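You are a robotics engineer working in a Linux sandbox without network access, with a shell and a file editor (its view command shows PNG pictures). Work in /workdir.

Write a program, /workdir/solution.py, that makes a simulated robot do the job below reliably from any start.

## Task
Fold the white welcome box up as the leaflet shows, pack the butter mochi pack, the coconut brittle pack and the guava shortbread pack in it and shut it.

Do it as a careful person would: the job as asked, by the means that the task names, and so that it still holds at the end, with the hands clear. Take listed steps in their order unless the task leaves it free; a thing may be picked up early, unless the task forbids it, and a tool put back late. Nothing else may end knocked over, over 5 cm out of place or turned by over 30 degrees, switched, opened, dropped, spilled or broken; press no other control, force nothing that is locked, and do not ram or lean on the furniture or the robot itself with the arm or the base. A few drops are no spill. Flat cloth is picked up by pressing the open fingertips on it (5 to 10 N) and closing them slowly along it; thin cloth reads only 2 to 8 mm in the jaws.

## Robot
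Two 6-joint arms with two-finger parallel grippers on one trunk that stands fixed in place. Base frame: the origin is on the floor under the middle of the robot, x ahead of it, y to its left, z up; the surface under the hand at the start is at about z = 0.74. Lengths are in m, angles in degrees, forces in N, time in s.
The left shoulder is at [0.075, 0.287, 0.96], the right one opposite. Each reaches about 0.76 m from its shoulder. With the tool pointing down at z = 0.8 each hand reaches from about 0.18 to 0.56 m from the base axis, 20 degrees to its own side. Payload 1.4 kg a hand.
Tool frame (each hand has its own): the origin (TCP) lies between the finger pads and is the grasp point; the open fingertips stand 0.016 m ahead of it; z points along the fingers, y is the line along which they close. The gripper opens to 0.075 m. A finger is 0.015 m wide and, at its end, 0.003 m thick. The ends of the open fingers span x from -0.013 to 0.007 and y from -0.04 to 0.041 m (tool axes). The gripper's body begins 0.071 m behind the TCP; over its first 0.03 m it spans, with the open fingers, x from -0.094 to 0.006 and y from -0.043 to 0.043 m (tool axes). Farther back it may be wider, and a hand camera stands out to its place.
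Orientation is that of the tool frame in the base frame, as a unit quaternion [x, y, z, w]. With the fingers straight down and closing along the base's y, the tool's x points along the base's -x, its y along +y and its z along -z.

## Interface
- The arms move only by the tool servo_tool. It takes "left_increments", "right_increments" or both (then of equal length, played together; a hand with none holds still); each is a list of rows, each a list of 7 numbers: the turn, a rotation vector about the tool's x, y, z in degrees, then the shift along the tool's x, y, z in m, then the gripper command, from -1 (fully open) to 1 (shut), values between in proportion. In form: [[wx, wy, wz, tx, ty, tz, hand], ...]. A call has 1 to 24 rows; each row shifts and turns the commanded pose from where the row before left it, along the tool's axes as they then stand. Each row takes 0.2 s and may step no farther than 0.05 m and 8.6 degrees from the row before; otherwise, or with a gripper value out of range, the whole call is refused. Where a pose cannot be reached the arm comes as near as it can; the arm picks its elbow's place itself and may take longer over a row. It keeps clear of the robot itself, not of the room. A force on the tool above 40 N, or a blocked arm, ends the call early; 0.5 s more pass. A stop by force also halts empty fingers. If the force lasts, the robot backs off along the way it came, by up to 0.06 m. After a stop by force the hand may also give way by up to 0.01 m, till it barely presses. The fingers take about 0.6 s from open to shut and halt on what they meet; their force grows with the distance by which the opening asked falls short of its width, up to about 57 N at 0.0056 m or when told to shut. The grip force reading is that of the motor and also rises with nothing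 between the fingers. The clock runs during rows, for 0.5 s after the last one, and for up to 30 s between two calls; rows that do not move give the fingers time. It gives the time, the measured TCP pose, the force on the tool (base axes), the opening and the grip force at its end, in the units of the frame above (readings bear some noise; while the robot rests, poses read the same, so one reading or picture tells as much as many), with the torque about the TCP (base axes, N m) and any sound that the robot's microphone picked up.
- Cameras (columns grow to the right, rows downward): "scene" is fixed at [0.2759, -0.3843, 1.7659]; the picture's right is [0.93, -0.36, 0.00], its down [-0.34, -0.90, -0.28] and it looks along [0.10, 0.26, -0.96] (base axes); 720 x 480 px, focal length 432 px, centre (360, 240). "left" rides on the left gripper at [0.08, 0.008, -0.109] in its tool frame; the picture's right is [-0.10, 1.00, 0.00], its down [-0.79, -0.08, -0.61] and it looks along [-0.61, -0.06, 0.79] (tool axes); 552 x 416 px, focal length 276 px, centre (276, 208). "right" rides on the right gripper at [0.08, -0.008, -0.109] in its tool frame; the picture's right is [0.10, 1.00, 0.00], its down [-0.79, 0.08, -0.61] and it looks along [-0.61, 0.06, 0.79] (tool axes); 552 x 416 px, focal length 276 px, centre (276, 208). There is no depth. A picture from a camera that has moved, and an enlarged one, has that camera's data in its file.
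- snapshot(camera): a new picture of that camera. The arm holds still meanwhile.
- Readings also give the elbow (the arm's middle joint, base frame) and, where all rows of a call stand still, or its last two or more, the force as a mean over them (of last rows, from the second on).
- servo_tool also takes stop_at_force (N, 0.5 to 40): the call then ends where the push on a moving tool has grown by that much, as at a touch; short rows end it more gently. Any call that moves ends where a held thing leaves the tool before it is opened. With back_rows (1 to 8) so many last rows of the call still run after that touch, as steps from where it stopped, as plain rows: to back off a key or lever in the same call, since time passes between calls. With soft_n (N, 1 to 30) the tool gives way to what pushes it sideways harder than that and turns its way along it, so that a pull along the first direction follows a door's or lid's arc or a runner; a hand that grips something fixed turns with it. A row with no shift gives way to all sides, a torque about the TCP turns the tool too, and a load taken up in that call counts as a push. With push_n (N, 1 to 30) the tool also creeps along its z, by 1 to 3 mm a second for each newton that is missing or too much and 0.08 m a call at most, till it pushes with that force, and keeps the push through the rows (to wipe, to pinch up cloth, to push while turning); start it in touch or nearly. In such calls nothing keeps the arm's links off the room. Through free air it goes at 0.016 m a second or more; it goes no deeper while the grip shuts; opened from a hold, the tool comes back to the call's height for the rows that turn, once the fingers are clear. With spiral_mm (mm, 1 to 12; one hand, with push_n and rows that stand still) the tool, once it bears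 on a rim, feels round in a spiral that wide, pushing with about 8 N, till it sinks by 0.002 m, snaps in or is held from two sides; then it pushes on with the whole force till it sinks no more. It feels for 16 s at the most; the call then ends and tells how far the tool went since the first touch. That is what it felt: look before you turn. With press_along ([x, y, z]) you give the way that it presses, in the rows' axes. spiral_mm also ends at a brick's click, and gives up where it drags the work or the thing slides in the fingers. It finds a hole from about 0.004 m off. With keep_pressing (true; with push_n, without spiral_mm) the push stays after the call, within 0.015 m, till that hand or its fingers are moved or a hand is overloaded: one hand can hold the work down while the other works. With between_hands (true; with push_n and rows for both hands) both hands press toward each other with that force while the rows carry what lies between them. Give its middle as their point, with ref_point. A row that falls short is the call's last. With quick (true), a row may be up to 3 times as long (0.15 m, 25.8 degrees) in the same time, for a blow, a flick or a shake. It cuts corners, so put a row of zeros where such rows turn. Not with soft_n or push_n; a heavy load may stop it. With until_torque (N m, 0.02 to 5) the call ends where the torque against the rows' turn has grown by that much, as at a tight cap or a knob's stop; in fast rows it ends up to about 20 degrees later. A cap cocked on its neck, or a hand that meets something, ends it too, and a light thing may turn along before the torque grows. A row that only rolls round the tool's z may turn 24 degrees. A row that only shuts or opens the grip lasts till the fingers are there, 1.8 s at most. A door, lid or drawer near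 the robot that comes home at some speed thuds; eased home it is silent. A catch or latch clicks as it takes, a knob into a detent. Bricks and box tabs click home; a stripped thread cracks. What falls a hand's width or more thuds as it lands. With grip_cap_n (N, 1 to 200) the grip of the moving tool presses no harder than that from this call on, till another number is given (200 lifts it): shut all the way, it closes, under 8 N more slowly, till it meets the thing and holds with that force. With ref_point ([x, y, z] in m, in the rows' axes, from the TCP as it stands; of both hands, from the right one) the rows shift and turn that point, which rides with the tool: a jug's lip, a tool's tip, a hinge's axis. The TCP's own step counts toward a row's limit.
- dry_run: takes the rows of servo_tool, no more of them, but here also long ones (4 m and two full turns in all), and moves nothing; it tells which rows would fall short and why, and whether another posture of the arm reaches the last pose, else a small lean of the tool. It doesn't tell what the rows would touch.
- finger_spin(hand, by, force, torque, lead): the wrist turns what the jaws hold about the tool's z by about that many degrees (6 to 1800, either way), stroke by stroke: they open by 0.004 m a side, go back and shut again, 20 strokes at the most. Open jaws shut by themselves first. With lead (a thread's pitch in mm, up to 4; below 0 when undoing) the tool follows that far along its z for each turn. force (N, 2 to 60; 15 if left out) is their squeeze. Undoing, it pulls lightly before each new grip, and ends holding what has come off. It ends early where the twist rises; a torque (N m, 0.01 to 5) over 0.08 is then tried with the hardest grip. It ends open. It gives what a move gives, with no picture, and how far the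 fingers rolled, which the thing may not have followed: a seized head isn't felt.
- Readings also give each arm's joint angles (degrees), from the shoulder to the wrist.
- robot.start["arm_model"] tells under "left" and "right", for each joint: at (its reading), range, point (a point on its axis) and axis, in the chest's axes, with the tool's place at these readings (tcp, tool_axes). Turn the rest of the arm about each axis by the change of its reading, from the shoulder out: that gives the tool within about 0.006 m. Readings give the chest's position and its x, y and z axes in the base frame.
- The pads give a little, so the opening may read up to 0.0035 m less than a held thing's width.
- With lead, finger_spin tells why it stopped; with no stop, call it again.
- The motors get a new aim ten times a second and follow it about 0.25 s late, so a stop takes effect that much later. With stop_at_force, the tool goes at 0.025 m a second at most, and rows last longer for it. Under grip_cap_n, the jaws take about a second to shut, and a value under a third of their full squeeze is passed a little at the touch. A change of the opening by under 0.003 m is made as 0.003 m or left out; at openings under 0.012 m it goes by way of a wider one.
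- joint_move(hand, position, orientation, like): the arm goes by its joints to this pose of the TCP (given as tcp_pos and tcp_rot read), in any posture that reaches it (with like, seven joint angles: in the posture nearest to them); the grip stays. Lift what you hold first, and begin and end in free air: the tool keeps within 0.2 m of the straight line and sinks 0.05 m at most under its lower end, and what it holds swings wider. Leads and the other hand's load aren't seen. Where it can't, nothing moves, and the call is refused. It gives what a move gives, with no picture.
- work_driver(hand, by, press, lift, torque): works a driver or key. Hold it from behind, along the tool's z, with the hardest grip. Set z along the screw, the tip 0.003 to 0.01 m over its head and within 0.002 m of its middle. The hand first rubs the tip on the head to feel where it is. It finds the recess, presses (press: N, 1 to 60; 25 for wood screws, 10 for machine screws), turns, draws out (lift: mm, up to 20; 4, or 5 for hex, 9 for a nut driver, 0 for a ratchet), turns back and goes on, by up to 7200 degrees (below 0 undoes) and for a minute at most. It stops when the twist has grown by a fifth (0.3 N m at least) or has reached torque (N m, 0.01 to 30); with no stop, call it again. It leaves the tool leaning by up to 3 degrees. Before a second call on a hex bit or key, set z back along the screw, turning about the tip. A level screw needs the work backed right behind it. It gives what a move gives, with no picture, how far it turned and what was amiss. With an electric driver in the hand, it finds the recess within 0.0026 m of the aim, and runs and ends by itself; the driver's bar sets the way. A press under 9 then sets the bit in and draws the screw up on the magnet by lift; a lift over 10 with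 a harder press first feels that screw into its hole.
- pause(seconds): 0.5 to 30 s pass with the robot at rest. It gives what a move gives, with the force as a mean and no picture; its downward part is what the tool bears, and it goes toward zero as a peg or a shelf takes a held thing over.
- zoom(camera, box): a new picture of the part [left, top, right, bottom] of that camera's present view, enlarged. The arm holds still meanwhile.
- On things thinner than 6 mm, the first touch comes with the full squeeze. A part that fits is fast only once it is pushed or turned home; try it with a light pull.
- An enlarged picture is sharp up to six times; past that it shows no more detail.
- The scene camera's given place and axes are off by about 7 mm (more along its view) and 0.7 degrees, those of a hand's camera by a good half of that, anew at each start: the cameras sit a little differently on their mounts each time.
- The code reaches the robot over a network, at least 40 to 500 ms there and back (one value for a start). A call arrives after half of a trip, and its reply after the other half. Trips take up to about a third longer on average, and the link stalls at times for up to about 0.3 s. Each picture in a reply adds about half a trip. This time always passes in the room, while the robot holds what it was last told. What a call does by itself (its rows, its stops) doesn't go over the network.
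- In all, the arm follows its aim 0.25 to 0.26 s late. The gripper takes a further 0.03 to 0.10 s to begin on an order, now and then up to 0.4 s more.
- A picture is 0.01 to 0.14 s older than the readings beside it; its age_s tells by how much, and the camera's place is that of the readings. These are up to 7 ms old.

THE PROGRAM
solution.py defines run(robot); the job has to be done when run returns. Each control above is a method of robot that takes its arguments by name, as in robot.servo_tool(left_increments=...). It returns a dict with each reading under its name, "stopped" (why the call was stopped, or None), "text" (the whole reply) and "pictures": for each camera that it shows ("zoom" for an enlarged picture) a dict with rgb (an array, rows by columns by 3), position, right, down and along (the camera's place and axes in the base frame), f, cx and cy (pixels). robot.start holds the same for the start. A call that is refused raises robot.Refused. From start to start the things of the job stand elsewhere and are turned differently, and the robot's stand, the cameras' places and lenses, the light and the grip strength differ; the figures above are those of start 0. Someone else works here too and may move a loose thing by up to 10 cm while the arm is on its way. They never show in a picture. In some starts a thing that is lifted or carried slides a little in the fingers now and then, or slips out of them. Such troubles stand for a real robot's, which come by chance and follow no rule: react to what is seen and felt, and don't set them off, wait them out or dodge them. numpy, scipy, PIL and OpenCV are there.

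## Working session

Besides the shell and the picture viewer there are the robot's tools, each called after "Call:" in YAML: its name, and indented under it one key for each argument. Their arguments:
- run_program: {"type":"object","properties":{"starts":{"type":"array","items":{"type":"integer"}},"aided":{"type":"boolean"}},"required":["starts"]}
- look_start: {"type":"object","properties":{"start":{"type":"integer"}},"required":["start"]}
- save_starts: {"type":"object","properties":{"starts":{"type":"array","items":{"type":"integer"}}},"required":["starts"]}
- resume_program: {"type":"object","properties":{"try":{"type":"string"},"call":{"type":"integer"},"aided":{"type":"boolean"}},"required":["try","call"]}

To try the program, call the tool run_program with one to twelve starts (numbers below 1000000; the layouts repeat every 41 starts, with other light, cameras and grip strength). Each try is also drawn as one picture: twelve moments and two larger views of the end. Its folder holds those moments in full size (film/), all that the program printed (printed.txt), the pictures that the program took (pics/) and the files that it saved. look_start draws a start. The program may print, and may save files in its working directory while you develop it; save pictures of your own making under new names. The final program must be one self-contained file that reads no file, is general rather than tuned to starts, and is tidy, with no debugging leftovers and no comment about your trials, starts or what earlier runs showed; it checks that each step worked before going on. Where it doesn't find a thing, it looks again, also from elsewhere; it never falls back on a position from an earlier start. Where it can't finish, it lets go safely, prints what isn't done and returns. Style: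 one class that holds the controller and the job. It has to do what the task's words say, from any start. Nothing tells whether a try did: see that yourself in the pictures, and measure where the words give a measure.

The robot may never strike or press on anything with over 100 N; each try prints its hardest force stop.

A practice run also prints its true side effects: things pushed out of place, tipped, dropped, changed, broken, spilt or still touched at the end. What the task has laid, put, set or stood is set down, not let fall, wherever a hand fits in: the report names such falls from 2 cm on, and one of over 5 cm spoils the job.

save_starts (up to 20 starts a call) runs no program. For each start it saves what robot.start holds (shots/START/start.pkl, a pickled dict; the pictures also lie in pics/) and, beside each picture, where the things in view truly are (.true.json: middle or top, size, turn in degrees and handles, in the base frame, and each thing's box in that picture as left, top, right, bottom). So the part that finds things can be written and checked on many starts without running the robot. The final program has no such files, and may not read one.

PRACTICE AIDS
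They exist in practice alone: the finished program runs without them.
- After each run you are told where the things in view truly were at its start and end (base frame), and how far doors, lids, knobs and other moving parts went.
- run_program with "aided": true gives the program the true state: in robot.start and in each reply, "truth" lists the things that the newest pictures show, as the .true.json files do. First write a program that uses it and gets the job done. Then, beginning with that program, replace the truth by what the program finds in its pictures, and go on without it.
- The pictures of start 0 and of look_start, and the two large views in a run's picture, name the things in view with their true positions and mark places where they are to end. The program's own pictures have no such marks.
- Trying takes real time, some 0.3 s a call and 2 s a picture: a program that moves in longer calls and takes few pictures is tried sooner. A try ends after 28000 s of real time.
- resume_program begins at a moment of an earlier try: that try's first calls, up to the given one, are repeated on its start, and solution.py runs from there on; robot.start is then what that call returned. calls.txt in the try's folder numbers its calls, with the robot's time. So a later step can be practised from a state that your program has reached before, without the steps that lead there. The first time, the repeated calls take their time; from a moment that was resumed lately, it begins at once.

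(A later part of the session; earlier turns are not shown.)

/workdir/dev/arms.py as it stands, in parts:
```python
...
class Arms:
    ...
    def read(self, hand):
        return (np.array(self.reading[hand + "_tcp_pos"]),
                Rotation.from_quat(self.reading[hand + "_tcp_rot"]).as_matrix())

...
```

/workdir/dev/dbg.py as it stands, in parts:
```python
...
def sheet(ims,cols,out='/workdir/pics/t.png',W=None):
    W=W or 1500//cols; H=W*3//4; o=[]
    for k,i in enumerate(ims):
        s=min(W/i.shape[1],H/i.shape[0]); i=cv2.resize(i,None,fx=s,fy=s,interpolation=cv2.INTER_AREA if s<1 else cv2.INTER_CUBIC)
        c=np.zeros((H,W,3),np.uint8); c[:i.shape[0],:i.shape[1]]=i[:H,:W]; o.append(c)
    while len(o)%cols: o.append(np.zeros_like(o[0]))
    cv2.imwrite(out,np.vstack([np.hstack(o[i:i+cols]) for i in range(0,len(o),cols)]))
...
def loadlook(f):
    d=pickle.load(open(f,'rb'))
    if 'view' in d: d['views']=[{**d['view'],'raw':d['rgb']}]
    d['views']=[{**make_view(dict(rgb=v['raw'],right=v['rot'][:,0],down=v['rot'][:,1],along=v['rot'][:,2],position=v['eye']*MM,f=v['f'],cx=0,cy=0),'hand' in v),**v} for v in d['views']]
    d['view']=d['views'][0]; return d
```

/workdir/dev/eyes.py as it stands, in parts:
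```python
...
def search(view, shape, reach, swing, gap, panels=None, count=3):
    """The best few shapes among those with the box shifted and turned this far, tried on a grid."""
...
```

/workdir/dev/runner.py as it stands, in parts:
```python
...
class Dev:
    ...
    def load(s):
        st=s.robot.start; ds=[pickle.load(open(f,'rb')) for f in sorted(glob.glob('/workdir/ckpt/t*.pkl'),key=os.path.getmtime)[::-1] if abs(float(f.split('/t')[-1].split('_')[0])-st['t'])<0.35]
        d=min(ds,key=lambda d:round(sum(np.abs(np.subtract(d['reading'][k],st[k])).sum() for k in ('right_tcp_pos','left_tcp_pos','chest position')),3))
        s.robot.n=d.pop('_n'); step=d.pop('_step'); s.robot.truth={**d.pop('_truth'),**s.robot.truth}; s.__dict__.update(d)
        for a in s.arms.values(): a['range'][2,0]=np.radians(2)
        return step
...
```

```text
truly, at the end (base frame, m): white welcome box middle [0.439, -0.08, 0.741], turned 177.0 degrees; butter mochi pack middle [0.452, -0.036, 0.754], turned 88.0 degrees; white welcome box inside top [0.439, -0.082, 0.743], turned 177.0 degrees; coconut brittle pack middle [0.452, -0.085, 0.752], turned -94.0 degrees; guava shortbread pack middle [0.448, -0.133, 0.753], turned -92.0 degrees; white welcome box right back ear middle [0.375, -0.165, 0.765], turned to 89.5 degrees (shut 90.0, open 0.0); white welcome box back wall middle [0.434, -0.173, 0.766], turned to 87.4 degrees (shut 90.0, open 0.0); white welcome box left back ear middle [0.493, -0.172, 0.765], turned to 89.4 degrees (shut 90.0, open 0.0); white welcome box right lid wing middle [0.36, -0.079, 0.77], turned to 97.6 degrees (shut 90.0, open 0.0); white welcome box right side middle [0.354, -0.075, 0.766], turned to 91.3 degrees (shut 90.0, open 0.0); white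 welcome box lid middle [0.439, -0.087, 0.789], turned to 93.1 degrees (shut 90.0, open 0.0); red syrup bottle middle [0.61, -0.615, 0.803], turned -94.0 degrees
truly, parts that move: white welcome box right front ear turns from 90 (shut) to 0 (open) degrees: -0 at the start, -75.8 to 154.7 on the way, 89.6 at the end; white welcome box right side turns from 90 (shut) to 0 (open) degrees: 0 at the start, 0 to 160 on the way, 91.3 at the end; white welcome box right back ear turns from 90 (shut) to 0 (open) degrees: 0 at the start, -75.8 to 158.5 on the way, 89.5 at the end; white welcome box front wall turns from 90 (shut) to 0 (open) degrees: -0 at the start, -0 to 91.2 on the way, 89.4 at the end; white welcome box wall top turns from 90 (shut) to 0 (open) degrees: -0 at the start, -0 to 98.6 on the way, 92.7 at the end; white welcome box inner wall turns from 90 (shut) to 0 (open) degrees: 0 at the start, 0 to 109.5 on the way, 86.4 at the end; white welcome box back wall turns from 90 (shut) to 0 (open) degrees: -0 at the start, -0.2 to 90.6 on the way, 87.4 at the end; white welcome box right lid wing turns from 90 (shut) to 0 (open) degrees: 0 at the start, 0 to 167.5 on the way, 97.6 at the end
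get_bearings@41 fold_sides@255 square_sides@358 fold_ears@460 reach_under@487 roll_front@575 pack@722 fold_flap@795 fold_wings@1087 shut@1180
 [1180] t1682 [0.439, -0.08] 177.0  bw=87 fw=89 iw=86 lbe=89 lfe=90 llw=97 ls=90 l=93 lf=87 rbe=90 rfe=90 rlw=98 rs=91 wt=93

start 47: the program ran to its end; ended at 2055 s after 1208 calls; force stops 2, the hardest at 47 N; side effects: none; picture: runs/107_start47/film.png
truly, at the start (base frame, m): white welcome box middle [0.404, -0.141, 0.741], turned 162.0 degrees; butter mochi pack middle [0.291, 0.138, 0.751], turned -169.0 degrees; white welcome box inside top [0.403, -0.143, 0.743], turned 162.0 degrees; coconut brittle pack middle [0.516, 0.181, 0.749], turned 11.0 degrees; guava shortbread pack middle [0.406, 0.194, 0.75], turned 109.0 degrees; white welcome box right side middle [0.298, -0.108, 0.741], turned to 0.0 degrees (shut 90.0, open 0.0); white welcome box right back ear middle [0.263, -0.217, 0.741], turned to 0.0 degrees (shut 90.0, open 0.0); white welcome box right front ear middle [0.334, 0.004, 0.741], turned to -0.0 degrees (shut 90.0, open 0.0); white welcome box back wall middle [0.368, -0.252, 0.741], turned to -0.0 degrees (shut 90.0, open 0.0); white welcome box front wall middle [0.439, -0.031, 0.741], turned to -0.0 degrees (shut 90.0, open 0.0); white welcome box wall top middle [0.447, -0.005, 0.741], turned to -0.0 degrees (shut 90.0, open 0.0); white welcome box inner wall middle [0.455, 0.021, 0.741], turned to 0.0 degrees (shut 90.0, open 0.0); white welcome box left side middle [0.509, -0.175, 0.741], turned to 0.0 degrees (shut 90.0, open 0.0); white welcome box right lid wing middle [0.238, -0.329, 0.741], turned to 0.0 degrees (shut 90.0, open 0.0); white welcome box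 left back ear middle [0.474, -0.285, 0.741], turned to 0.0 degrees (shut 90.0, open 0.0); white welcome box lid middle [0.335, -0.357, 0.741], turned to 0.0 degrees (shut 90.0, open 0.0)
truly, at the end (base frame, m): white welcome box middle [0.423, -0.092, 0.741], turned 174.0 degrees; butter mochi pack middle [0.442, -0.048, 0.754], turned 84.0 degrees; coconut brittle pack middle [0.436, -0.091, 0.752], turned 82.0 degrees; guava shortbread pack middle [0.43, -0.142, 0.753], turned 86.0 degrees; white welcome box right back ear middle [0.355, -0.174, 0.765], turned to 89.5 degrees (shut 90.0, open 0.0); red syrup bottle middle [0.51, -0.565, 0.803], turned -94.0 degrees; white welcome box back wall middle [0.413, -0.184, 0.766], turned to 86.8 degrees (shut 90.0, open 0.0); blue syrup bottle middle [0.51, -0.647, 0.803], turned -87.0 degrees; white welcome box right lid wing middle [0.343, -0.086, 0.783], turned to 97.3 degrees (shut 90.0, open 0.0); white welcome box lid middle [0.422, -0.1, 0.801], turned to 85.6 degrees (shut 90.0, open 0.0); white welcome box right side middle [0.337, -0.083, 0.766], turned to 91.6 degrees (shut 90.0, open 0.0); yellow syrup bottle middle [0.51, -0.729, 0.803], turned -84.0 degrees
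truly, parts that move: white welcome box right side turns from 90 (shut) to 0 (open) degrees: 0 at the start, 0 to 158.8 on the way, 91.6 at the end; white welcome box right back ear turns from 90 (shut) to 0 (open) degrees: 0 at the start, -72 to 160.1 on the way, 89.5 at the end; white welcome box right front ear turns from 90 (shut) to 0 (open) degrees: -0 at the start, -72 to 158 on the way, 89.6 at the end; white welcome box back wall turns from 90 (shut) to 0 (open) degrees: -0 at the start, -0.7 to 90.6 on the way, 86.8 at the end; white welcome box front wall turns from 90 (shut) to 0 (open) degrees: -0 at the start, -0 to 90.8 on the way, 89.4 at the end; white welcome box wall top turns from 90 (shut) to 0 (open) degrees: -0 at the start, -0 to 97.4 on the way, 92.6 at the end; white welcome box inner wall turns from 90 (shut) to 0 (open) degrees: 0 at the start, 0 to 109.7 on the way, 86.6 at the end; white welcome box left side turns from 90 (shut) to 0 (open) degrees: 0 at the start, 0 to 161.3 on the way, 90.1 at the end
get_bearings@46 fold_sides@253 square_sides@360 fold_ears@466 reach_under@493 roll_front@571 pack@702 fold_flap@776 fold_wings@1115 shut@1208
 [1208] t2054 [0.423, -0.092] 174.0  bw=87 fw=89 iw=87 lbe=89 lfe=90 llw=100 ls=90 l=86 lf=91 rbe=90 rfe=90 rlw=97 rs=92 wt=93

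start 50: the program ran to its end; ended at 2055 s after 1221 calls; force stops 6, the hardest at 49 N; side effects: none; picture: runs/107_start50/film.png
truly, at the start (base frame, m): white welcome box middle [0.467, -0.248, 0.741], turned 146.0 degrees; butter mochi pack middle [0.394, 0.123, 0.751], turned -70.0 degrees; white welcome box inside top [0.466, -0.249, 0.743], turned 146.0 degrees; coconut brittle pack middle [0.563, 0.129, 0.749], turned -93.0 degrees; guava shortbread pack middle [0.549, 0.024, 0.75], turned -109.0 degrees; white welcome box right back ear middle [0.311, -0.283, 0.741], turned to 0.0 degrees (shut 90.0, open 0.0); white welcome box right side middle [0.375, -0.186, 0.741], turned to 0.0 degrees (shut 90.0, open 0.0); white welcome box back wall middle [0.403, -0.344, 0.741], turned to -0.0 degrees (shut 90.0, open 0.0); white welcome box right lid wing middle [0.256, -0.383, 0.741], turned to 0.0 degrees (shut 90.0, open 0.0); white welcome box right front ear middle [0.44, -0.089, 0.741], turned to -0.0 degrees (shut 90.0, open 0.0); white welcome box lid middle [0.342, -0.436, 0.741], turned to 0.0 degrees (shut 90.0, open 0.0); white welcome box front wall middle [0.531, -0.151, 0.741], turned to -0.0 degrees (shut 90.0, open 0.0); white welcome box left back ear middle [0.495, -0.405, 0.741], turned to 0.0 degrees (shut 90.0, open 0.0); white welcome box wall top middle [0.546, -0.128, 0.741], turned to -0.0 degrees (shut 90.0, open 0.0); white welcome box left side middle [0.559, -0.309, 0.741], turned to 0.0 degrees (shut 90.0, open 0.0); white welcome box inner wall middle [0.561, -0.106, 0.741], turned to 0.0 degrees (shut 90.0, open 0.0)
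truly, at the end (base frame, m): white welcome box middle [0.434, -0.124, 0.741], turned 177.0 degrees; butter mochi pack middle [0.444, -0.083, 0.754], turned -96.0 degrees; white welcome box inside top [0.434, -0.126, 0.743], turned 177.0 degrees; coconut brittle pack middle [0.441, -0.127, 0.752], turned -96.0 degrees; guava shortbread pack middle [0.436, -0.177, 0.753], turned -94.0 degrees; white welcome box right back ear middle [0.37, -0.209, 0.765], turned to 89.5 degrees (shut 90.0, open 0.0); white welcome box back wall middle [0.428, -0.217, 0.766], turned to 87.5 degrees (shut 90.0, open 0.0); white welcome box right lid wing middle [0.353, -0.124, 0.767], turned to 95.5 degrees (shut 90.0, open 0.0); white welcome box right side middle [0.348, -0.119, 0.766], turned to 91.6 degrees (shut 90.0, open 0.0); white welcome box left back ear middle [0.488, -0.216, 0.765], turned to 89.4 degrees (shut 90.0, open 0.0); white welcome box lid middle [0.433, -0.131, 0.786], turned to 94.6 degrees (shut 90.0, open 0.0); red syrup bottle middle [0.56, -0.665, 0.803], turned -94.0 degrees; white welcome box left lid wing middle [0.515, -0.134, 0.767], turned to 92.1 degrees (shut 90.0, open 0.0); white welcome box left side middle [0.52, -0.129, 0.766], turned to 90.2 degrees (shut 90.0, open 0.0)
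truly, parts that move: white welcome box right back ear turns from 90 (shut) to 0 (open) degrees: 0 at the start, -75.1 to 161.4 on the way, 89.5 at the end; white welcome box right side turns from 90 (shut) to 0 (open) degrees: 0 at the start, 0 to 159.8 on the way, 91.6 at the end; white welcome box back wall turns from 90 (shut) to 0 (open) degrees: -0 at the start, -0.6 to 90.6 on the way, 87.5 at the end; white welcome box right lid wing turns from 90 (shut) to 0 (open) degrees: 0 at the start, 0 to 171.7 on the way, 95.5 at the end; white welcome box right front ear turns from 90 (shut) to 0 (open) degrees: -0 at the start, -75.1 to 152.4 on the way, 89.6 at the end; white welcome box lid turns from 90 (shut) to 0 (open) degrees: 0 at the start, -1.6 to 94.6 on the way, 94.6 at the end; white welcome box front wall turns from 90 (shut) to 0 (open) degrees: -0 at the start, -0 to 91 on the way, 89.4 at the end; white welcome box left back ear turns from 90 (shut) to 0 (open) degrees: 0 at the start, -78.9 to 158.7 on the way, 89.4 at the end
get_bearings@37 fold_sides@293 square_sides@381 fold_ears@487 reach_under@514 roll_front@589 pack@723 fold_flap@796 fold_wings@1128 shut@1221
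 [1221] t2054 [0.434, -0.124] 177.0  bw=88 fw=89 iw=86 lbe=89 lfe=90 llw=92 ls=90 l=95 lf=85 rbe=90 rfe=90 rlw=96 rs=92 wt=93

start 53: the program ran to its end; ended at 2037 s after 1225 calls; force stops 3, the hardest at 55 N; side effects: none; picture: runs/107_start53/film.png
truly, at the start (base frame, m): white welcome box middle [0.466, -0.237, 0.741], turned 180.0 degrees; butter mochi pack middle [0.315, -0.006, 0.751], turned 147.0 degrees; white welcome box inside top [0.466, -0.239, 0.743], turned 180.0 degrees; coconut brittle pack middle [0.523, 0.09, 0.749], turned -98.0 degrees; guava shortbread pack middle [0.493, 0.006, 0.75], turned 94.0 degrees; white welcome box right back ear middle [0.355, -0.352, 0.741], turned to 0.0 degrees (shut 90.0, open 0.0); white welcome box right side middle [0.355, -0.237, 0.741], turned to 0.0 degrees (shut 90.0, open 0.0); white welcome box back wall middle [0.465, -0.353, 0.741], turned to -0.0 degrees (shut 90.0, open 0.0); white welcome box right lid wing middle [0.364, -0.467, 0.741], turned to 0.0 degrees (shut 90.0, open 0.0); white welcome box right front ear middle [0.356, -0.12, 0.741], turned to -0.0 degrees (shut 90.0, open 0.0); white welcome box lid middle [0.465, -0.464, 0.741], turned to 0.0 degrees (shut 90.0, open 0.0); white welcome box front wall middle [0.466, -0.122, 0.741], turned to -0.0 degrees (shut 90.0, open 0.0); white welcome box left back ear middle [0.576, -0.353, 0.741], turned to 0.0 degrees (shut 90.0, open 0.0); white welcome box left side middle [0.576, -0.238, 0.741], turned to 0.0 degrees (shut 90.0, open 0.0); white welcome box wall top middle [0.466, -0.094, 0.741], turned to -0.0 degrees (shut 90.0, open 0.0); white welcome box inner wall middle [0.466, -0.067, 0.741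], turned to 0.0 degrees (shut 90.0, open 0.0)
truly, at the end (base frame, m): white welcome box middle [0.418, -0.105, 0.741], turned 170.0 degrees; butter mochi pack middle [0.434, -0.069, 0.754], turned 80.0 degrees; white welcome box inside top [0.417, -0.107, 0.743], turned 170.0 degrees; coconut brittle pack middle [0.428, -0.111, 0.752], turned -100.0 degrees; guava shortbread pack middle [0.419, -0.159, 0.753], turned 81.0 degrees; white welcome box right back ear middle [0.344, -0.182, 0.765], turned to 90.1 degrees (shut 90.0, open 0.0); white welcome box back wall middle [0.401, -0.197, 0.766], turned to 87.4 degrees (shut 90.0, open 0.0); white welcome box left back ear middle [0.461, -0.203, 0.765], turned to 89.4 degrees (shut 90.0, open 0.0); white welcome box right lid wing middle [0.337, -0.095, 0.77], turned to 91.6 degrees (shut 90.0, open 0.0); white welcome box lid middle [0.416, -0.112, 0.789], turned to 92.8 degrees (shut 90.0, open 0.0); white welcome box right side middle [0.333, -0.09, 0.766], turned to 91.6 degrees (shut 90.0, open 0.0); red syrup bottle middle [0.51, -0.715, 0.803], turned -94.0 degrees; white welcome box left lid wing middle [0.496, -0.123, 0.77], turned to 94.1 degrees (shut 90.0, open 0.0)
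truly, parts that move: white welcome box right back ear turns from 90 (shut) to 0 (open) degrees: 0 at the start, -78.9 to 163.1 on the way, 90.1 at the end; white welcome box right side turns from 90 (shut) to 0 (open) degrees: 0 at the start, 0 to 161.2 on the way, 91.6 at the end; white welcome box back wall turns from 90 (shut) to 0 (open) degrees: -0 at the start, -0.4 to 90.5 on the way, 87.4 at the end; white welcome box right lid wing turns from 90 (shut) to 0 (open) degrees: 0 at the start, 0 to 159.3 on the way, 91.6 at the end; white welcome box right front ear turns from 90 (shut) to 0 (open) degrees: -0 at the start, -78.9 to 149 on the way, 89.6 at the end; white welcome box lid turns from 90 (shut) to 0 (open) degrees: 0 at the start, -1 to 92.8 on the way, 92.8 at the end; white welcome box front wall turns from 90 (shut) to 0 (open) degrees: -0 at the start, -0 to 91.1 on the way, 89.4 at the end; white welcome box left back ear turns from 90 (shut) to 0 (open) degrees: 0 at the start, -78.9 to 156.5 on the way, 89.4 at the end
get_bearings@43 fold_sides@308 square_sides@418 fold_ears@525 reach_under@554 roll_front@628 pack@749 fold_flap@855 fold_wings@1132 shut@1225
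 [1225] t2037 [0.418, -0.105] 170.0  bw=87 fw=89 iw=86 lbe=89 lfe=90 llw=94 ls=90 l=93 lf=87 rbe=90 rfe=90 rlw=92 rs=92 wt=94

start 54: the program ran to its end; ended at 2044 s after 1128 calls; force stops 2, the hardest at 50 N; side effects: none; picture: runs/107_start54/film.png
truly, at the start (base frame, m): white welcome box middle [0.414, -0.212, 0.741], turned -153.0 degrees; butter mochi pack middle [0.355, 0.068, 0.751], turned 175.0 degrees; white welcome box inside top [0.415, -0.214, 0.743], turned -153.0 degrees; coconut brittle pack middle [0.461, 0.145, 0.749], turned -113.0 degrees; guava shortbread pack middle [0.495, 0.027, 0.75], turned -92.0 degrees; white welcome box right front ear middle [0.262, -0.158, 0.741], turned to -0.0 degrees (shut 90.0, open 0.0); white welcome box front wall middle [0.361, -0.109, 0.741], turned to -0.0 degrees (shut 90.0, open 0.0); white welcome box wall top middle [0.349, -0.085, 0.741], turned to -0.0 degrees (shut 90.0, open 0.0); white welcome box right side middle [0.316, -0.263, 0.741], turned to 0.0 degrees (shut 90.0, open 0.0); white welcome box inner wall middle [0.336, -0.061, 0.741], turned to 0.0 degrees (shut 90.0, open 0.0); white welcome box left front ear middle [0.459, -0.057, 0.741], turned to -0.0 degrees (shut 90.0, open 0.0); white welcome box right back ear middle [0.368, -0.365, 0.741], turned to 0.0 degrees (shut 90.0, open 0.0); white welcome box left side middle [0.513, -0.162, 0.741], turned to 0.0 degrees (shut 90.0, open 0.0); white welcome box back wall middle [0.467, -0.315, 0.741], turned to -0.0 degrees (shut 90.0, open 0.0); white welcome box left back ear middle [0.565, -0.265, 0.741], turned to 0.0 degrees (shut 90.0, open 0.0); white welcome box right lid wing middle [0.429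, -0.463, 0.741], turned to 0.0 degrees (shut 90.0, open 0.0)
truly, at the end (base frame, m): white welcome box middle [0.43, -0.099, 0.741], turned 173.0 degrees; butter mochi pack middle [0.443, -0.059, 0.754], turned 83.0 degrees; white welcome box inside top [0.43, -0.1, 0.743], turned 173.0 degrees; coconut brittle pack middle [0.439, -0.102, 0.752], turned -98.0 degrees; guava shortbread pack middle [0.432, -0.15, 0.753], turned -97.0 degrees; white welcome box right back ear middle [0.361, -0.179, 0.765], turned to 89.5 degrees (shut 90.0, open 0.0); white welcome box back wall middle [0.418, -0.19, 0.766], turned to 87.4 degrees (shut 90.0, open 0.0); white welcome box left back ear middle [0.477, -0.193, 0.765], turned to 89.5 degrees (shut 90.0, open 0.0); white welcome box right lid wing middle [0.349, -0.093, 0.769], turned to 92.0 degrees (shut 90.0, open 0.0); white welcome box right side middle [0.345, -0.088, 0.766], turned to 91.6 degrees (shut 90.0, open 0.0); white welcome box lid middle [0.429, -0.106, 0.788], turned to 93.6 degrees (shut 90.0, open 0.0); red syrup bottle middle [0.56, -0.665, 0.803], turned -94.0 degrees
truly, parts that move: white welcome box right front ear turns from 90 (shut) to 0 (open) degrees: -0 at the start, -70.1 to 156.6 on the way, 89.6 at the end; white welcome box front wall turns from 90 (shut) to 0 (open) degrees: -0 at the start, -0 to 91 on the way, 89.4 at the end; white welcome box wall top turns from 90 (shut) to 0 (open) degrees: -0 at the start, -0 to 97.7 on the way, 93.9 at the end; white welcome box right side turns from 90 (shut) to 0 (open) degrees: 0 at the start, 0 to 158.2 on the way, 91.6 at the end; white welcome box inner wall turns from 90 (shut) to 0 (open) degrees: 0 at the start, 0 to 109.2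 on the way, 85.3 at the end; white welcome box left front ear turns from 90 (shut) to 0 (open) degrees: -0 at the start, -78.9 to 161.4 on the way, 89.6 at the end; white welcome box right back ear turns from 90 (shut) to 0 (open) degrees: 0 at the start, -70.1 to 157.8 on the way, 89.5 at the end; white welcome box left side turns from 90 (shut) to 0 (open) degrees: 0 at the start, 0 to 161.5 on the way, 91.6 at the end
get_bearings@45 fold_sides@283 square_sides@388 fold_ears@497 reach_under@524 roll_front@599 pack@715 fold_flap@789 fold_wings@1035 shut@1128
 [1128] t2044 [0.43, -0.099] 173.0  bw=87 fw=89 iw=85 lbe=90 lfe=90 llw=92 ls=92 l=94 lf=86 rbe=90 rfe=90 rlw=92 rs=92 wt=94

start 57: the program ran to its end; ended at 2169 s after 1187 calls; force stops 0; side effects: none; picture: runs/107_start57/film.png
truly, at the start (base frame, m): white welcome box middle [0.419, -0.211, 0.741], turned 161.0 degrees; butter mochi pack middle [0.37, 0.08, 0.751], turned 145.0 degrees; white welcome box inside top [0.418, -0.213, 0.743], turned 161.0 degrees; coconut brittle pack middle [0.505, 0.145, 0.749], turned -81.0 degrees; guava shortbread pack middle [0.532, 0.058, 0.75], turned -108.0 degrees; white welcome box right side middle [0.315, -0.174, 0.741], turned to 0.0 degrees (shut 90.0, open 0.0); white welcome box right front ear middle [0.354, -0.063, 0.741], turned to -0.0 degrees (shut 90.0, open 0.0); white welcome box front wall middle [0.458, -0.102, 0.741], turned to -0.0 degrees (shut 90.0, open 0.0); white welcome box right back ear middle [0.276, -0.283, 0.741], turned to 0.0 degrees (shut 90.0, open 0.0); white welcome box wall top middle [0.467, -0.076, 0.741], turned to -0.0 degrees (shut 90.0, open 0.0); white welcome box inner wall middle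 [0.476, -0.051, 0.741], turned to 0.0 degrees (shut 90.0, open 0.0); white welcome box back wall middle [0.38, -0.32, 0.741], turned to -0.0 degrees (shut 90.0, open 0.0); white welcome box left side middle [0.523, -0.248, 0.741], turned to 0.0 degrees (shut 90.0, open 0.0); white welcome box left front ear middle [0.562, -0.137, 0.741], turned to -0.0 degrees (shut 90.0, open 0.0); white welcome box right lid wing middle [0.248, -0.394, 0.741], turned to 0.0 degrees (shut 90.0, open 0.0); white welcome box left back ear middle [0.485, -0.356, 0.741], turned to 0.0 degrees (shut 90.0, open 0.0)
truly, at the end (base frame, m): white welcome box middle [0.44, -0.09, 0.741], turned -178.0 degrees; butter mochi pack middle [0.443, -0.044, 0.754], turned 92.0 degrees; white welcome box inside top [0.44, -0.091, 0.743], turned -178.0 degrees; coconut brittle pack middle [0.447, -0.088, 0.752], turned -89.0 degrees; guava shortbread pack middle [0.447, -0.139, 0.753], turned -89.0 degrees; white welcome box right back ear middle [0.384, -0.181, 0.765], turned to 89.4 degrees (shut 90.0, open 0.0); white welcome box back wall middle [0.443, -0.182, 0.766], turned to 87.4 degrees (shut 90.0, open 0.0); white welcome box right lid wing middle [0.36, -0.097, 0.77], turned to 96.9 degrees (shut 90.0, open 0.0); white welcome box right side middle [0.353, -0.093, 0.766], turned to 89.9 degrees (shut 90.0, open 0.0); white welcome box left back ear middle [0.502, -0.176, 0.765], turned to 89.4 degrees (shut 90.0, open 0.0); white welcome box lid middle [0.44, -0.097, 0.788], turned to 93.3 degrees (shut 90.0, open 0.0); red syrup bottle middle [0.56, -0.665, 0.803], turned -94.0 degrees
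truly, parts that move: white welcome box right side turns from 90 (shut) to 0 (open) degrees: 0 at the start, 0 to 160.6 on the way, 89.9 at the end; white welcome box right front ear turns from 90 (shut) to 0 (open) degrees: -0 at the start, -77.9 to 153.5 on the way, 89.6 at the end; white welcome box front wall turns from 90 (shut) to 0 (open) degrees: -0 at the start, -0 to 90.9 on the way, 89.4 at the end; white welcome box right back ear turns from 90 (shut) to 0 (open) degrees: 0 at the start, -77.9 to 156.2 on the way, 89.4 at the end; white welcome box wall top turns from 90 (shut) to 0 (open) degrees: -0 at the start, -0 to 98.3 on the way, 92.6 at the end; white welcome box inner wall turns from 90 (shut) to 0 (open) degrees: 0 at the start, 0 to 109.8 on the way, 86.6 at the end; white welcome box back wall turns from 90 (shut) to 0 (open) degrees: -0 at the start, -0.3 to 90.5 on the way, 87.4 at the end; white welcome box left side turns from 90 (shut) to 0 (open) degrees: 0 at the start, 0 to 160.7 on the way, 90.5 at the end
get_bearings@42 fold_sides@299 square_sides@407 fold_ears@514 reach_under@541 roll_front@615 pack@757 fold_flap@830 fold_wings@1095 shut@1187
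 [1187] t2169 [0.44, -0.09] -178.0  bw=87 fw=89 iw=87 lbe=89 lfe=90 llw=96 ls=90 l=93 lf=86 rbe=89 rfe=90 rlw=97 rs=90 wt=93

start 58: the program ran to its end; ended at 2116 s after 1189 calls; force stops 0; side effects: none; picture: runs/107_start58/film.png
truly, at the start (base frame, m): white welcome box middle [0.413, -0.199, 0.741], turned -176.0 degrees; butter mochi pack middle [0.333, 0.186, 0.751], turned -90.0 degrees; white welcome box inside top [0.413, -0.201, 0.743], turned -176.0 degrees; coconut brittle pack middle [0.354, 0.084, 0.749], turned -101.0 degrees; guava shortbread pack middle [0.502, 0.138, 0.75], turned -32.0 degrees; white welcome box right side middle [0.302, -0.206, 0.741], turned to 0.0 degrees (shut 90.0, open 0.0); white welcome box back wall middle [0.42, -0.315, 0.741], turned to -0.0 degrees (shut 90.0, open 0.0); white welcome box front wall middle [0.406, -0.083, 0.741], turned to -0.0 degrees (shut 90.0, open 0.0); white welcome box left side middle [0.523, -0.192, 0.741], turned to 0.0 degrees (shut 90.0, open 0.0); white welcome box right back ear middle [0.31, -0.321, 0.741], turned to 0.0 degrees (shut 90.0, open 0.0); white welcome box right front ear middle [0.295, -0.089, 0.741], turned to -0.0 degrees (shut 90.0, open 0.0); white welcome box wall top middle [0.404, -0.056, 0.741], turned to -0.0 degrees (shut 90.0, open 0.0); white welcome box inner wall middle [0.402, -0.029, 0.741], turned to 0.0 degrees (shut 90.0, open 0.0); white welcome box left back ear middle [0.53, -0.307, 0.741], turned to 0.0 degrees (shut 90.0, open 0.0); white welcome box left front ear middle [0.516, -0.075, 0.741], turned to -0.0 degrees (shut 90.0, open 0.0); white welcome box lid middle [0.427, -0.425, 0.741], turned to 0.0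 degrees (shut 90.0, open 0.0)
truly, at the end (base frame, m): white welcome box middle [0.438, -0.087, 0.741], turned 177.0 degrees; butter mochi pack middle [0.447, -0.044, 0.754], turned -93.0 degrees; white welcome box inside top [0.437, -0.089, 0.743], turned 177.0 degrees; coconut brittle pack middle [0.443, -0.088, 0.752], turned -94.0 degrees; guava shortbread pack middle [0.437, -0.135, 0.753], turned -94.0 degrees; white welcome box right back ear middle [0.373, -0.172, 0.766], turned to 89.4 degrees (shut 90.0, open 0.0); white welcome box back wall middle [0.433, -0.179, 0.766], turned to 87.3 degrees (shut 90.0, open 0.0); red syrup bottle middle [0.51, -0.615, 0.803], turned -94.0 degrees; white welcome box right lid wing middle [0.358, -0.087, 0.772], turned to 97.0 degrees (shut 90.0, open 0.0); white welcome box left back ear middle [0.492, -0.178, 0.765], turned to 89.5 degrees (shut 90.0, open 0.0); white welcome box right side middle [0.351, -0.082, 0.766], turned to 89.6 degrees (shut 90.0, open 0.0); white welcome box lid middle [0.437, -0.094, 0.79], turned to 92.0 degrees (shut 90.0, open 0.0); blue syrup bottle middle [0.51, -0.697, 0.803], turned -87.0 degrees
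truly, parts that move: white welcome box right side turns from 90 (shut) to 0 (open) degrees: 0 at the start, 0 to 160.2 on the way, 89.6 at the end; white welcome box back wall turns from 90 (shut) to 0 (open) degrees: -0 at the start, -0.6 to 90.6 on the way, 87.3 at the end; white welcome box front wall turns from 90 (shut) to 0 (open) degrees: -0 at the start, -0 to 90.8 on the way, 89.4 at the end; white welcome box left side turns from 90 (shut) to 0 (open) degrees: 0 at the start, 0 to 161.6 on the way, 90.6 at the end; white welcome box right back ear turns from 90 (shut) to 0 (open) degrees: 0 at the start, -76.3 to 157.3 on the way, 89.4 at the end; white welcome box right front ear turns from 90 (shut) to 0 (open) degrees: -0 at the start, -76.4 to 154.3 on the way, 89.6 at the end; white welcome box wall top turns from 90 (shut) to 0 (open) degrees: -0 at the start, -0 to 98.4 on the way, 93 at the end; white welcome box inner wall turns from 90 (shut) to 0 (open) degrees: 0 at the start, 0 to 109.8 on the way, 86.2 at the end
get_bearings@41 fold_sides@289 square_sides@423 fold_ears@530 reach_under@557 roll_front@634 pack@763 fold_flap@838 fold_wings@1097 shut@1189
 [1189] t2116 [0.438, -0.087] 177.0  bw=87 fw=89 iw=86 lbe=90 lfe=90 llw=93 ls=91 l=92 lf=88 rbe=89 rfe=90 rlw=97 rs=90 wt=93
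```

```bash
cd /workdir; sed -n '/== roll_front/,$p' runs/107_start48/log.txt | cut -c1-700 | head -30; echo; sed -n '/== fold_wings/,$p' runs/107_start47/log.txt | cut -c1-1500;  echo; sed -n '/== fold_wings/,$p' runs/107_start58/log.txt | cut -c1-1500
```

```text
== roll_front [606] t1052 [0.421, -0.182] -178.0  fw=89 iw=86 lbe=91 lfe=90 ls=90 rbe=90 rfe=90 rs=90 wt=93
 Lr79(-7,-9,-2);<16,0,0> Lr83(-8,-10,-2); M rs=90-0; Pg(558,85,13)e(-4,-13,-1) Pb(386,147,172)e(-2,-9,-2) Pc(531,187,173)e(-2,-11,-1) Pg(557,86,13)e(-5,-12,-1) Pb(386,149,173)e(-2,-7,-1)   butter mochi pack right [-10, 0, 0] [386.8 149.5 353.1] [ 431.9 -157.4  180.3];  Pg(562,87,13)e(0,-11,-1) Pb(391,151,172)e(2,-5,-2)   butter mochi pack left [0, 0, 0] [391.1 151.9 172.7] [378.3 -42.7 180.3];  Pc(531,185,174)e(-2,-13,0) Pg(557,86,12)e(-5,-12,-2) Pb(387,149,173)e(-1,-7,-1)   butter mochi pack right [-10, 0, 0] [387.3 149.1 353.3] [ 431.9 -157.4  180.3];  Pg(562,87,13)e(0,-11,-1) Pb(391,151,172)e(2,-5,-2)   butter mochi pack left [0, 0, 0] [391.  151.7 172.7] [378.3 -42.7 180.3];  Pc(531,186,

== fold_wings [1115] t1877 [0.423, -0.092] 174.0  fw=89 iw=86 lbe=93 lfe=90 llw=100 ls=90 lf=65 rbe=92 rfe=90 rlw=98 rs=92 wt=93
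 Ll63(-0,-1,1) iw=86-9;   grip (25, -7);  Lr80(-2,2,0) iw=86-9;5,-1,65 d5 F-4<-2,-2,-1>; 12,5,65 d7 F-4<-1,2,-1>; 35,8,65 d3 F-0<2,2,0>; 50,8,65 d3 F-1; 66,6,65 d3 F0; 81,5,65 d3 F0; 59,13,65 d8 F4; 42,7,65 d4 F0;  Lr85(1,4,0) iw=86-9; Pg(432,-139,175)e(2,2,0) Pc(441,-89,172)e(1,2,0) Pb(442,-42,174)e(0,5,0) Lr85(2,1,0) iw=86-9; Lr84(1,2,0) iw=86-9; M bw=31-3 l=-1+5;31,-1,65 d3 F-1<0,-2,1>; 31,-1,65 d3 F-2; 42,0,65 d4 F-2; 53,2,65 d2 F-1; 63,4,65 d3 F-1; 73,6,65 d3 F-1; 83,7,65 d3 F0; 91,11,65 d2 F1; 91,27,65 d2 F3; 91,38,65 d1 F2; 91,48,65 d2 F3; 91,56,65 d2 F3; 91,64,65 d1 F3;  Ll58(2,3,0) iw=86-9;91,65,65 d3 F-1; 91,65,65 d2 F-1; 91,68,65 d2 F0;  [1173] t1981 [0.423, -0.092] 174.0  bw=91 fw=89 iw=86 lbe=93 lfe=90 llw=100 ls=90 l=68 lf=65 rbe=92 rfe=90 rlw=98 rs=92 wt=93
91,69,65 d3 F1; 91,69,65 d3 F2; 91,69,65 d1 F1; 91,69,65 d1 F0;  [1178] t1989 [0.423, -0.092] 174.0  bw=91 fw=89 iw=86 lbe=93 lfe=90 llw=100 ls=90 l=69 lf=65 rbe=92 rfe=90 rlw=98 rs=92 wt=93
90,70,66 d1 F0; 89,74,76 d2 F-1; 88,75,96 d1 F0; 87,77,108 d1 F2; 86,82,104 d0 F2; 86,84,97 d3 F2; 87,85,91 d11 F4; 87,85,91 d15 F15;  [1191] t2011 [0.423, -0.092] 174.0  bw=87 fw=89 iw=87 lbe=89 lfe=90 llw=106 ls=90 l=86 lf=91 rbe=90 rfe=90 rlw=97 rs=92 wt=93
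 Lr71(4,3,0) iw=87-10; Lr63(3,3,0) iw=87-10; Lr70(3,4,0) iw=87-10; M bw=87-5 l=86+10; [1206] t2048 [0.423, -0.092] 174.0  bw=87 fw=89 iw=87 lbe=89 lfe=90 llw=100 ls=90 l=86 lf=91 rbe=90 rfe=90 rlw=97 rs=92 wt=93

== shut [1208] t2054 [0.423, -0.092] 174.0  bw=87 fw=89 iw=87 lbe=89 lfe=90 llw=100 ls=90 l=86 lf=91 rbe=90 rfe=90 rlw=97 rs=92 wt=93

== fold_wings [1097] t1932 [0.435, -0.085] 178.0  fw=89 iw=86 lbe=91 lfe=90 llw=93 ls=91 lf=65 rbe=91 rfe=90 rlw=98 rs=90 wt=93
 Ll76(-1,3,1);   grip (25, -7);  Lr84(-1,3,1);4,-1,65 d4 F-4; 4,3,65 d8 F-1<-1,2,-1>; 4,8,65 d2 F0<2,2,0>; 4,6,65 d3 F0; 4,5,65 d2 F-1; 4,3,65 d2 F-2; 4,12,65 d5 F3; 4,8,65 d3 F1;  Lr78(-2,4,1); Pc(439,-79,177)e(-2,3,1) Pb(443,-33,177)e(-2,5,0) Pg(440,-126,177)e(3,3,1) Lr74(-1,4,1); Lr84(0,4,1); M bw=32-0 l=-1+1;32,-1,65 d4 F-2; 32,-1,65 d2 F-2; 32,0,65 d2 F-1; 32,2,65 d1 F-0; 32,4,65 d1 F-0; 32,6,65 d2 F-2; 32,6,65 d1 F2; 32,12,65 d1 F1; 32,27,65 d1 F3; 91,38,65 d1 F1; 90,48,65 d2 F4; 90,56,65 d1 F2; 90,64,65 d1 F4;  Ll65(0,-0,1);90,64,65 d1 F1; 90,65,65 d2 F0; 90,68,65 d2 F1;  [1155] t2038 [0.437, -0.082] 177.0  bw=90 fw=89 iw=86 lbe=91 lfe=90 llw=93 ls=91 l=68 lf=65 rbe=91 rfe=90 rlw=97 rs=90 wt=93
90,68,65 d4 F2; 90,68,65 d1 F2; 90,68,65 d2 F-0; 90,68,65 d1 F-2;  [1160] t2046 [0.437, -0.082] 177.0  bw=90 fw=89 iw=86 lbe=91 lfe=90 llw=93 ls=91 l=68 lf=65 rbe=91 rfe=90 rlw=97 rs=90 wt=93
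90,71,69 d1 F-0; 86,77,79 d1 F0<1,-2,0>; 86,77,95 d1 F1<0,-2,0>; 86,78,107 d1 F1; 86,80,106 d2 F2<0,-2,0>; 86,83,98 d4 F1; 87,87,90 d8 F2; 88,92,88 d1 F0;  [1172] t2070 [0.438, -0.087] 177.0  bw=87 fw=89 iw=86 lbe=90 lfe=90 llw=93 ls=91 l=92 lf=88 rbe=89 rfe=90 rlw=97 rs=90 wt=93
 Lr86(-1,1,1); Lr83(-0,0,1); Lr82(-1,1,1); M bw=87+3 l=92-2; [1187] t2108 [0.438, -0.087] 177.0  bw=87 fw=89 iw=86 lbe=90 lfe=90 llw=93 ls=91 l=92 lf=88 rbe=89 rfe=90 rlw=97 rs=90 wt=93

== shut [1189] t2116 [0.438, -0.087] 177.0  bw=87 fw=89 iw=86 lbe=90 lfe=90 llw=93 ls=91 l=92 lf=88 rbe=89 rfe=90 rlw=97 rs=90 wt=93
```

```bash
cd /workdir; sed -n '/== roll_front/,/== pack/p' runs/107_start47/log.txt | cut -c1-900; cat > dev/t_packx.py <<'EOF'
import glob,re,pickle,numpy as np,sys
np.set_printoptions(precision=0,suppress=True)
for r in sorted(glob.glob('/workdir/runs/%s_*'%sys.argv[1])):
    t=open(r+'/log.txt').read(); o=r[-7:]
    m=re.search(r'== pack \[(\d+)\] t\d+ \[([^\]]*)\] (\S+)',t)
    if not m: continue
    fs=sorted(glob.glob(r+'/pack*.pkl')); n=int(m[1])
    def rel(f,m):
        T=pickle.load(open(f,'rb'))['truth']; c=np.array(eval(m[2])); a=np.radians(float(m[3]))
        return ' '.join('%3.0f'%(1000*(np.array(T[k]['centre'][:2])-c)@[np.cos(a),np.sin(a)]) for k in sorted(T))
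    o+=' after pack '+rel([f for f in fs if int(f[-8:-4])<=n][-1],m)
    o+=' seen '+' '.join(x.split()[0] for x in re.findall(r'\[\s*(-?[\d.]+\s+-?[\d.]+)\s*\]; \n',t[:m.start()]) if abs(float(x.split()[1]))<80)
    m=re.search(r'== shut \[(\d+)\] t\d+ \[([^\]]*)\] (\S+)',t)
    if m: o+=' | end '+rel(fs[-1],m)
    print(o)
EOF
python dev/t_packx.py 107;  python dev/t_packx.py 104
```

```text
== roll_front [571] t979 [0.393, -0.143] 178.0  fw=89 iw=86 lbe=93 lfe=90 ls=90 rbe=93 rfe=90 rs=91 wt=93
 Lr76(4,5,0);<32,-2,1> Lr81(1,0,1); M rs=91+1; Pg(403,197,19)e(-2,3,0) Pc(512,185,100)e(-3,4,0) Pb(288,141,100)e(-2,3,0)   butter mochi pack right [10, 0, 0] [288.8 141.4 280.9] [ 428.8 -109.7  179.7];  Pg(405,198,18)e(0,4,0) Pb(290,142,100)e(0,4,0)1/0/1/1/   held 43.8 3.8;  Lr76(2,2,1);1/0/0/0/1/1/   w 43.8 F 1;  Lr84(2,2,1); Pb(429,-99,0)e(2,2,1)   [ -2.7 -43. ]; 
   coconut brittle pack left [0, 0, 0] [512.2 185.1 100.5] [427.6   7.2 179.6];  Pg(404,196,18)e(-1,2,0) Pc(513,183,101)e(-2,2,0)1/1/0/1/   held 39.6 6.6; 1/0/1/   w 39.6 F 1;  Pc(431,8,179)e(0,2,0) Pb(429,-101,179)e(2,0,0)   [  -3.7 -151. ]; 
   coconut brittle pack right [0, 0, 0] [431.3   8.1 179.7] [ 429.5 -162.   179.6];  Pg(405,197,18)e(0,3,0) Pc(431,7,179)e(0,1,0) Pb(430,-100,179)e(3,1,0)1/2/1/0/   held 39.6 6.5;  Lr78(2,2,1);1/1/0/1/1/1/   w 39.5 F 2; <-1,4,1> Lr82(2,2,-0); Pc(431,-141,0)e(1,4,0) Pb(428,-90,179)e(2,3,0)   [-5.3  2.1]; 
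   guava shortbread pack left [0, 0, 0] [405.6 197.1 198.8] [426.2  10.6 179.9];  Pg(402,197,18)e(-3,3,0)1/0/1/1/   held 41.6 5.4; 0/0/0/   w 41.6 F 3;  Pg(423,11,179)e(-2,2,0) Pc(429,-145,179)e(0,0,0) Pb(426,-95,179)e(0,-1,0)   [   2.4 -150.7]; 
   guava shortbread pack right [10, 0, 0] [423.9  11.4 179.8] [ 429.1 -198.4  179.9];  Pg(426,11,0)e(0,2,0) Pc(431,-144,0)e(1,1,0) Pb(429,-93,0)e(3,0,0)1/1/1/1/   held 41.6 6.6;  Lr78(2,2,-0);1/0/0/1/1/0/   w 41.5 F 2;  Lr81(2,1,-0); Pg(431,-187,1)e(2,2,1) Pc(431,-136,178)e(0,2,0) Pb(427,-90,0)e(1,3,0)   [-5.2 47.7]; 

== pack [702] t1229 [0.424, -0.141] 180.0  fw=89 iw=86 lbe=93 lfe=90 ls=90 rbe=92 rfe=90 rs=91 wt=93
start43 after pack  -4  -5  -3 seen -5.9 -3.9 -2.7 | end -11 -10  -7
start44 after pack  -7  -4  -8 seen -8.3 -3.7 -5.8 | end -14 -10 -13
start46 after pack  -3  -6  -5 seen -4.1 -5.2 -6.3 | end -11 -13 -12
start47 after pack  -2  -7  -5 seen -2.7 -5.3 -5.2 | end -14 -13 -12
start50 after pack  -2  -4  -3 seen -2.9 -5.5 -3.2 | end  -8  -7  -5
start52 after pack  -0  -6  -6 seen -1.2 -5.6 -4.6 | end  -1  -6  -6
start53 after pack  -2  -5  -4 seen -2.7 -5.9 -3.4 | end -10 -11 -10
start54 after pack  -4  -7  -6 seen -5.5 -6. -4.6 | end  -8  -9  -8
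start56 after pack  -4  -5  -6 seen -4.5 -5.7 -5.6 | end  -7  -7  -8
start57 after pack  -4  -6  -5 seen -4.2 -7.3 -4.9 | end  -5  -7  -5
start58 after pack  -4  -4  -5 seen -5.8 -5. -2.9 | end  -7  -5  -2Traceback (most recent call last):
  File "/workdir/dev/t_packx.py", line 11, in <module>
    o+=' after pack '+rel([f for f in fs if int(f[-8:-4])<=n][-1],m)
                          ~~~~~~~~~~~~~~~~~~~~~~~~~~~~~~~~~~~^^^^
IndexError: list index out of range
```

```bash
cd /workdir/dev; cat t_lid.py; ls ../runs/107_start47/look1[12]*.pkl | tail -4; python - <<'EOF'
from dbg import *
import glob
ims=[]
for r in ('47','58'):
    for f in sorted(glob.glob(f'/workdir/runs/107_start{r}/look*.pkl'))[-3:]:
        d=loadlook(f); v=d['view']; ims.append(np.clip(v['rgb']-6,0,255)[...,::-1].astype('u1')[:300].copy())
sheet(ims,3)
EOF
```

```text
from dbg import *
import glob,sys
from arms import *
class K(Arms):
    def __init__(s): s.holder=None; s.q=[]
    def hover(s,*a): pass
    def view(s,h): return s.q.pop(0)
for run in sorted(sum([glob.glob('/workdir/runs/%s*'%a) for a in sys.argv[1:]],[])):
    fs=[f for f in sorted(glob.glob(run+'/look*.pkl')) if 'lid' in pickle.load(open(f,'rb'))['loose']][:6]
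    for f,g in zip(fs[::2],fs[1::2]):
        d,e=loadlook(f),loadlook(g); j=K(); j.shape=d['prior'].copy(); k=2+PANELS.index('back wall')
        sh=[find_pack(d['view'],n)[1] for n in PACKS]; j.q=[d['view'],e['view']]
        j.measure('right',[(0,0,0)]*2,{"back wall": (0, 72, 4), "lid": (0, 64, 2)} if max(sh)>0.68 else {"back wall": (78, 95, 4), "lid": (50, 100, 2)})
        print(run[14:],f[-8:-4],np.round(100*np.array(sh)),e['true'][k:k+2],j.shape[k:k+2])
../runs/107_start47/look1170.pkl
../runs/107_start47/look1200.pkl
../runs/107_start47/look1203.pkl
../runs/107_start47/look1206.pkl
```

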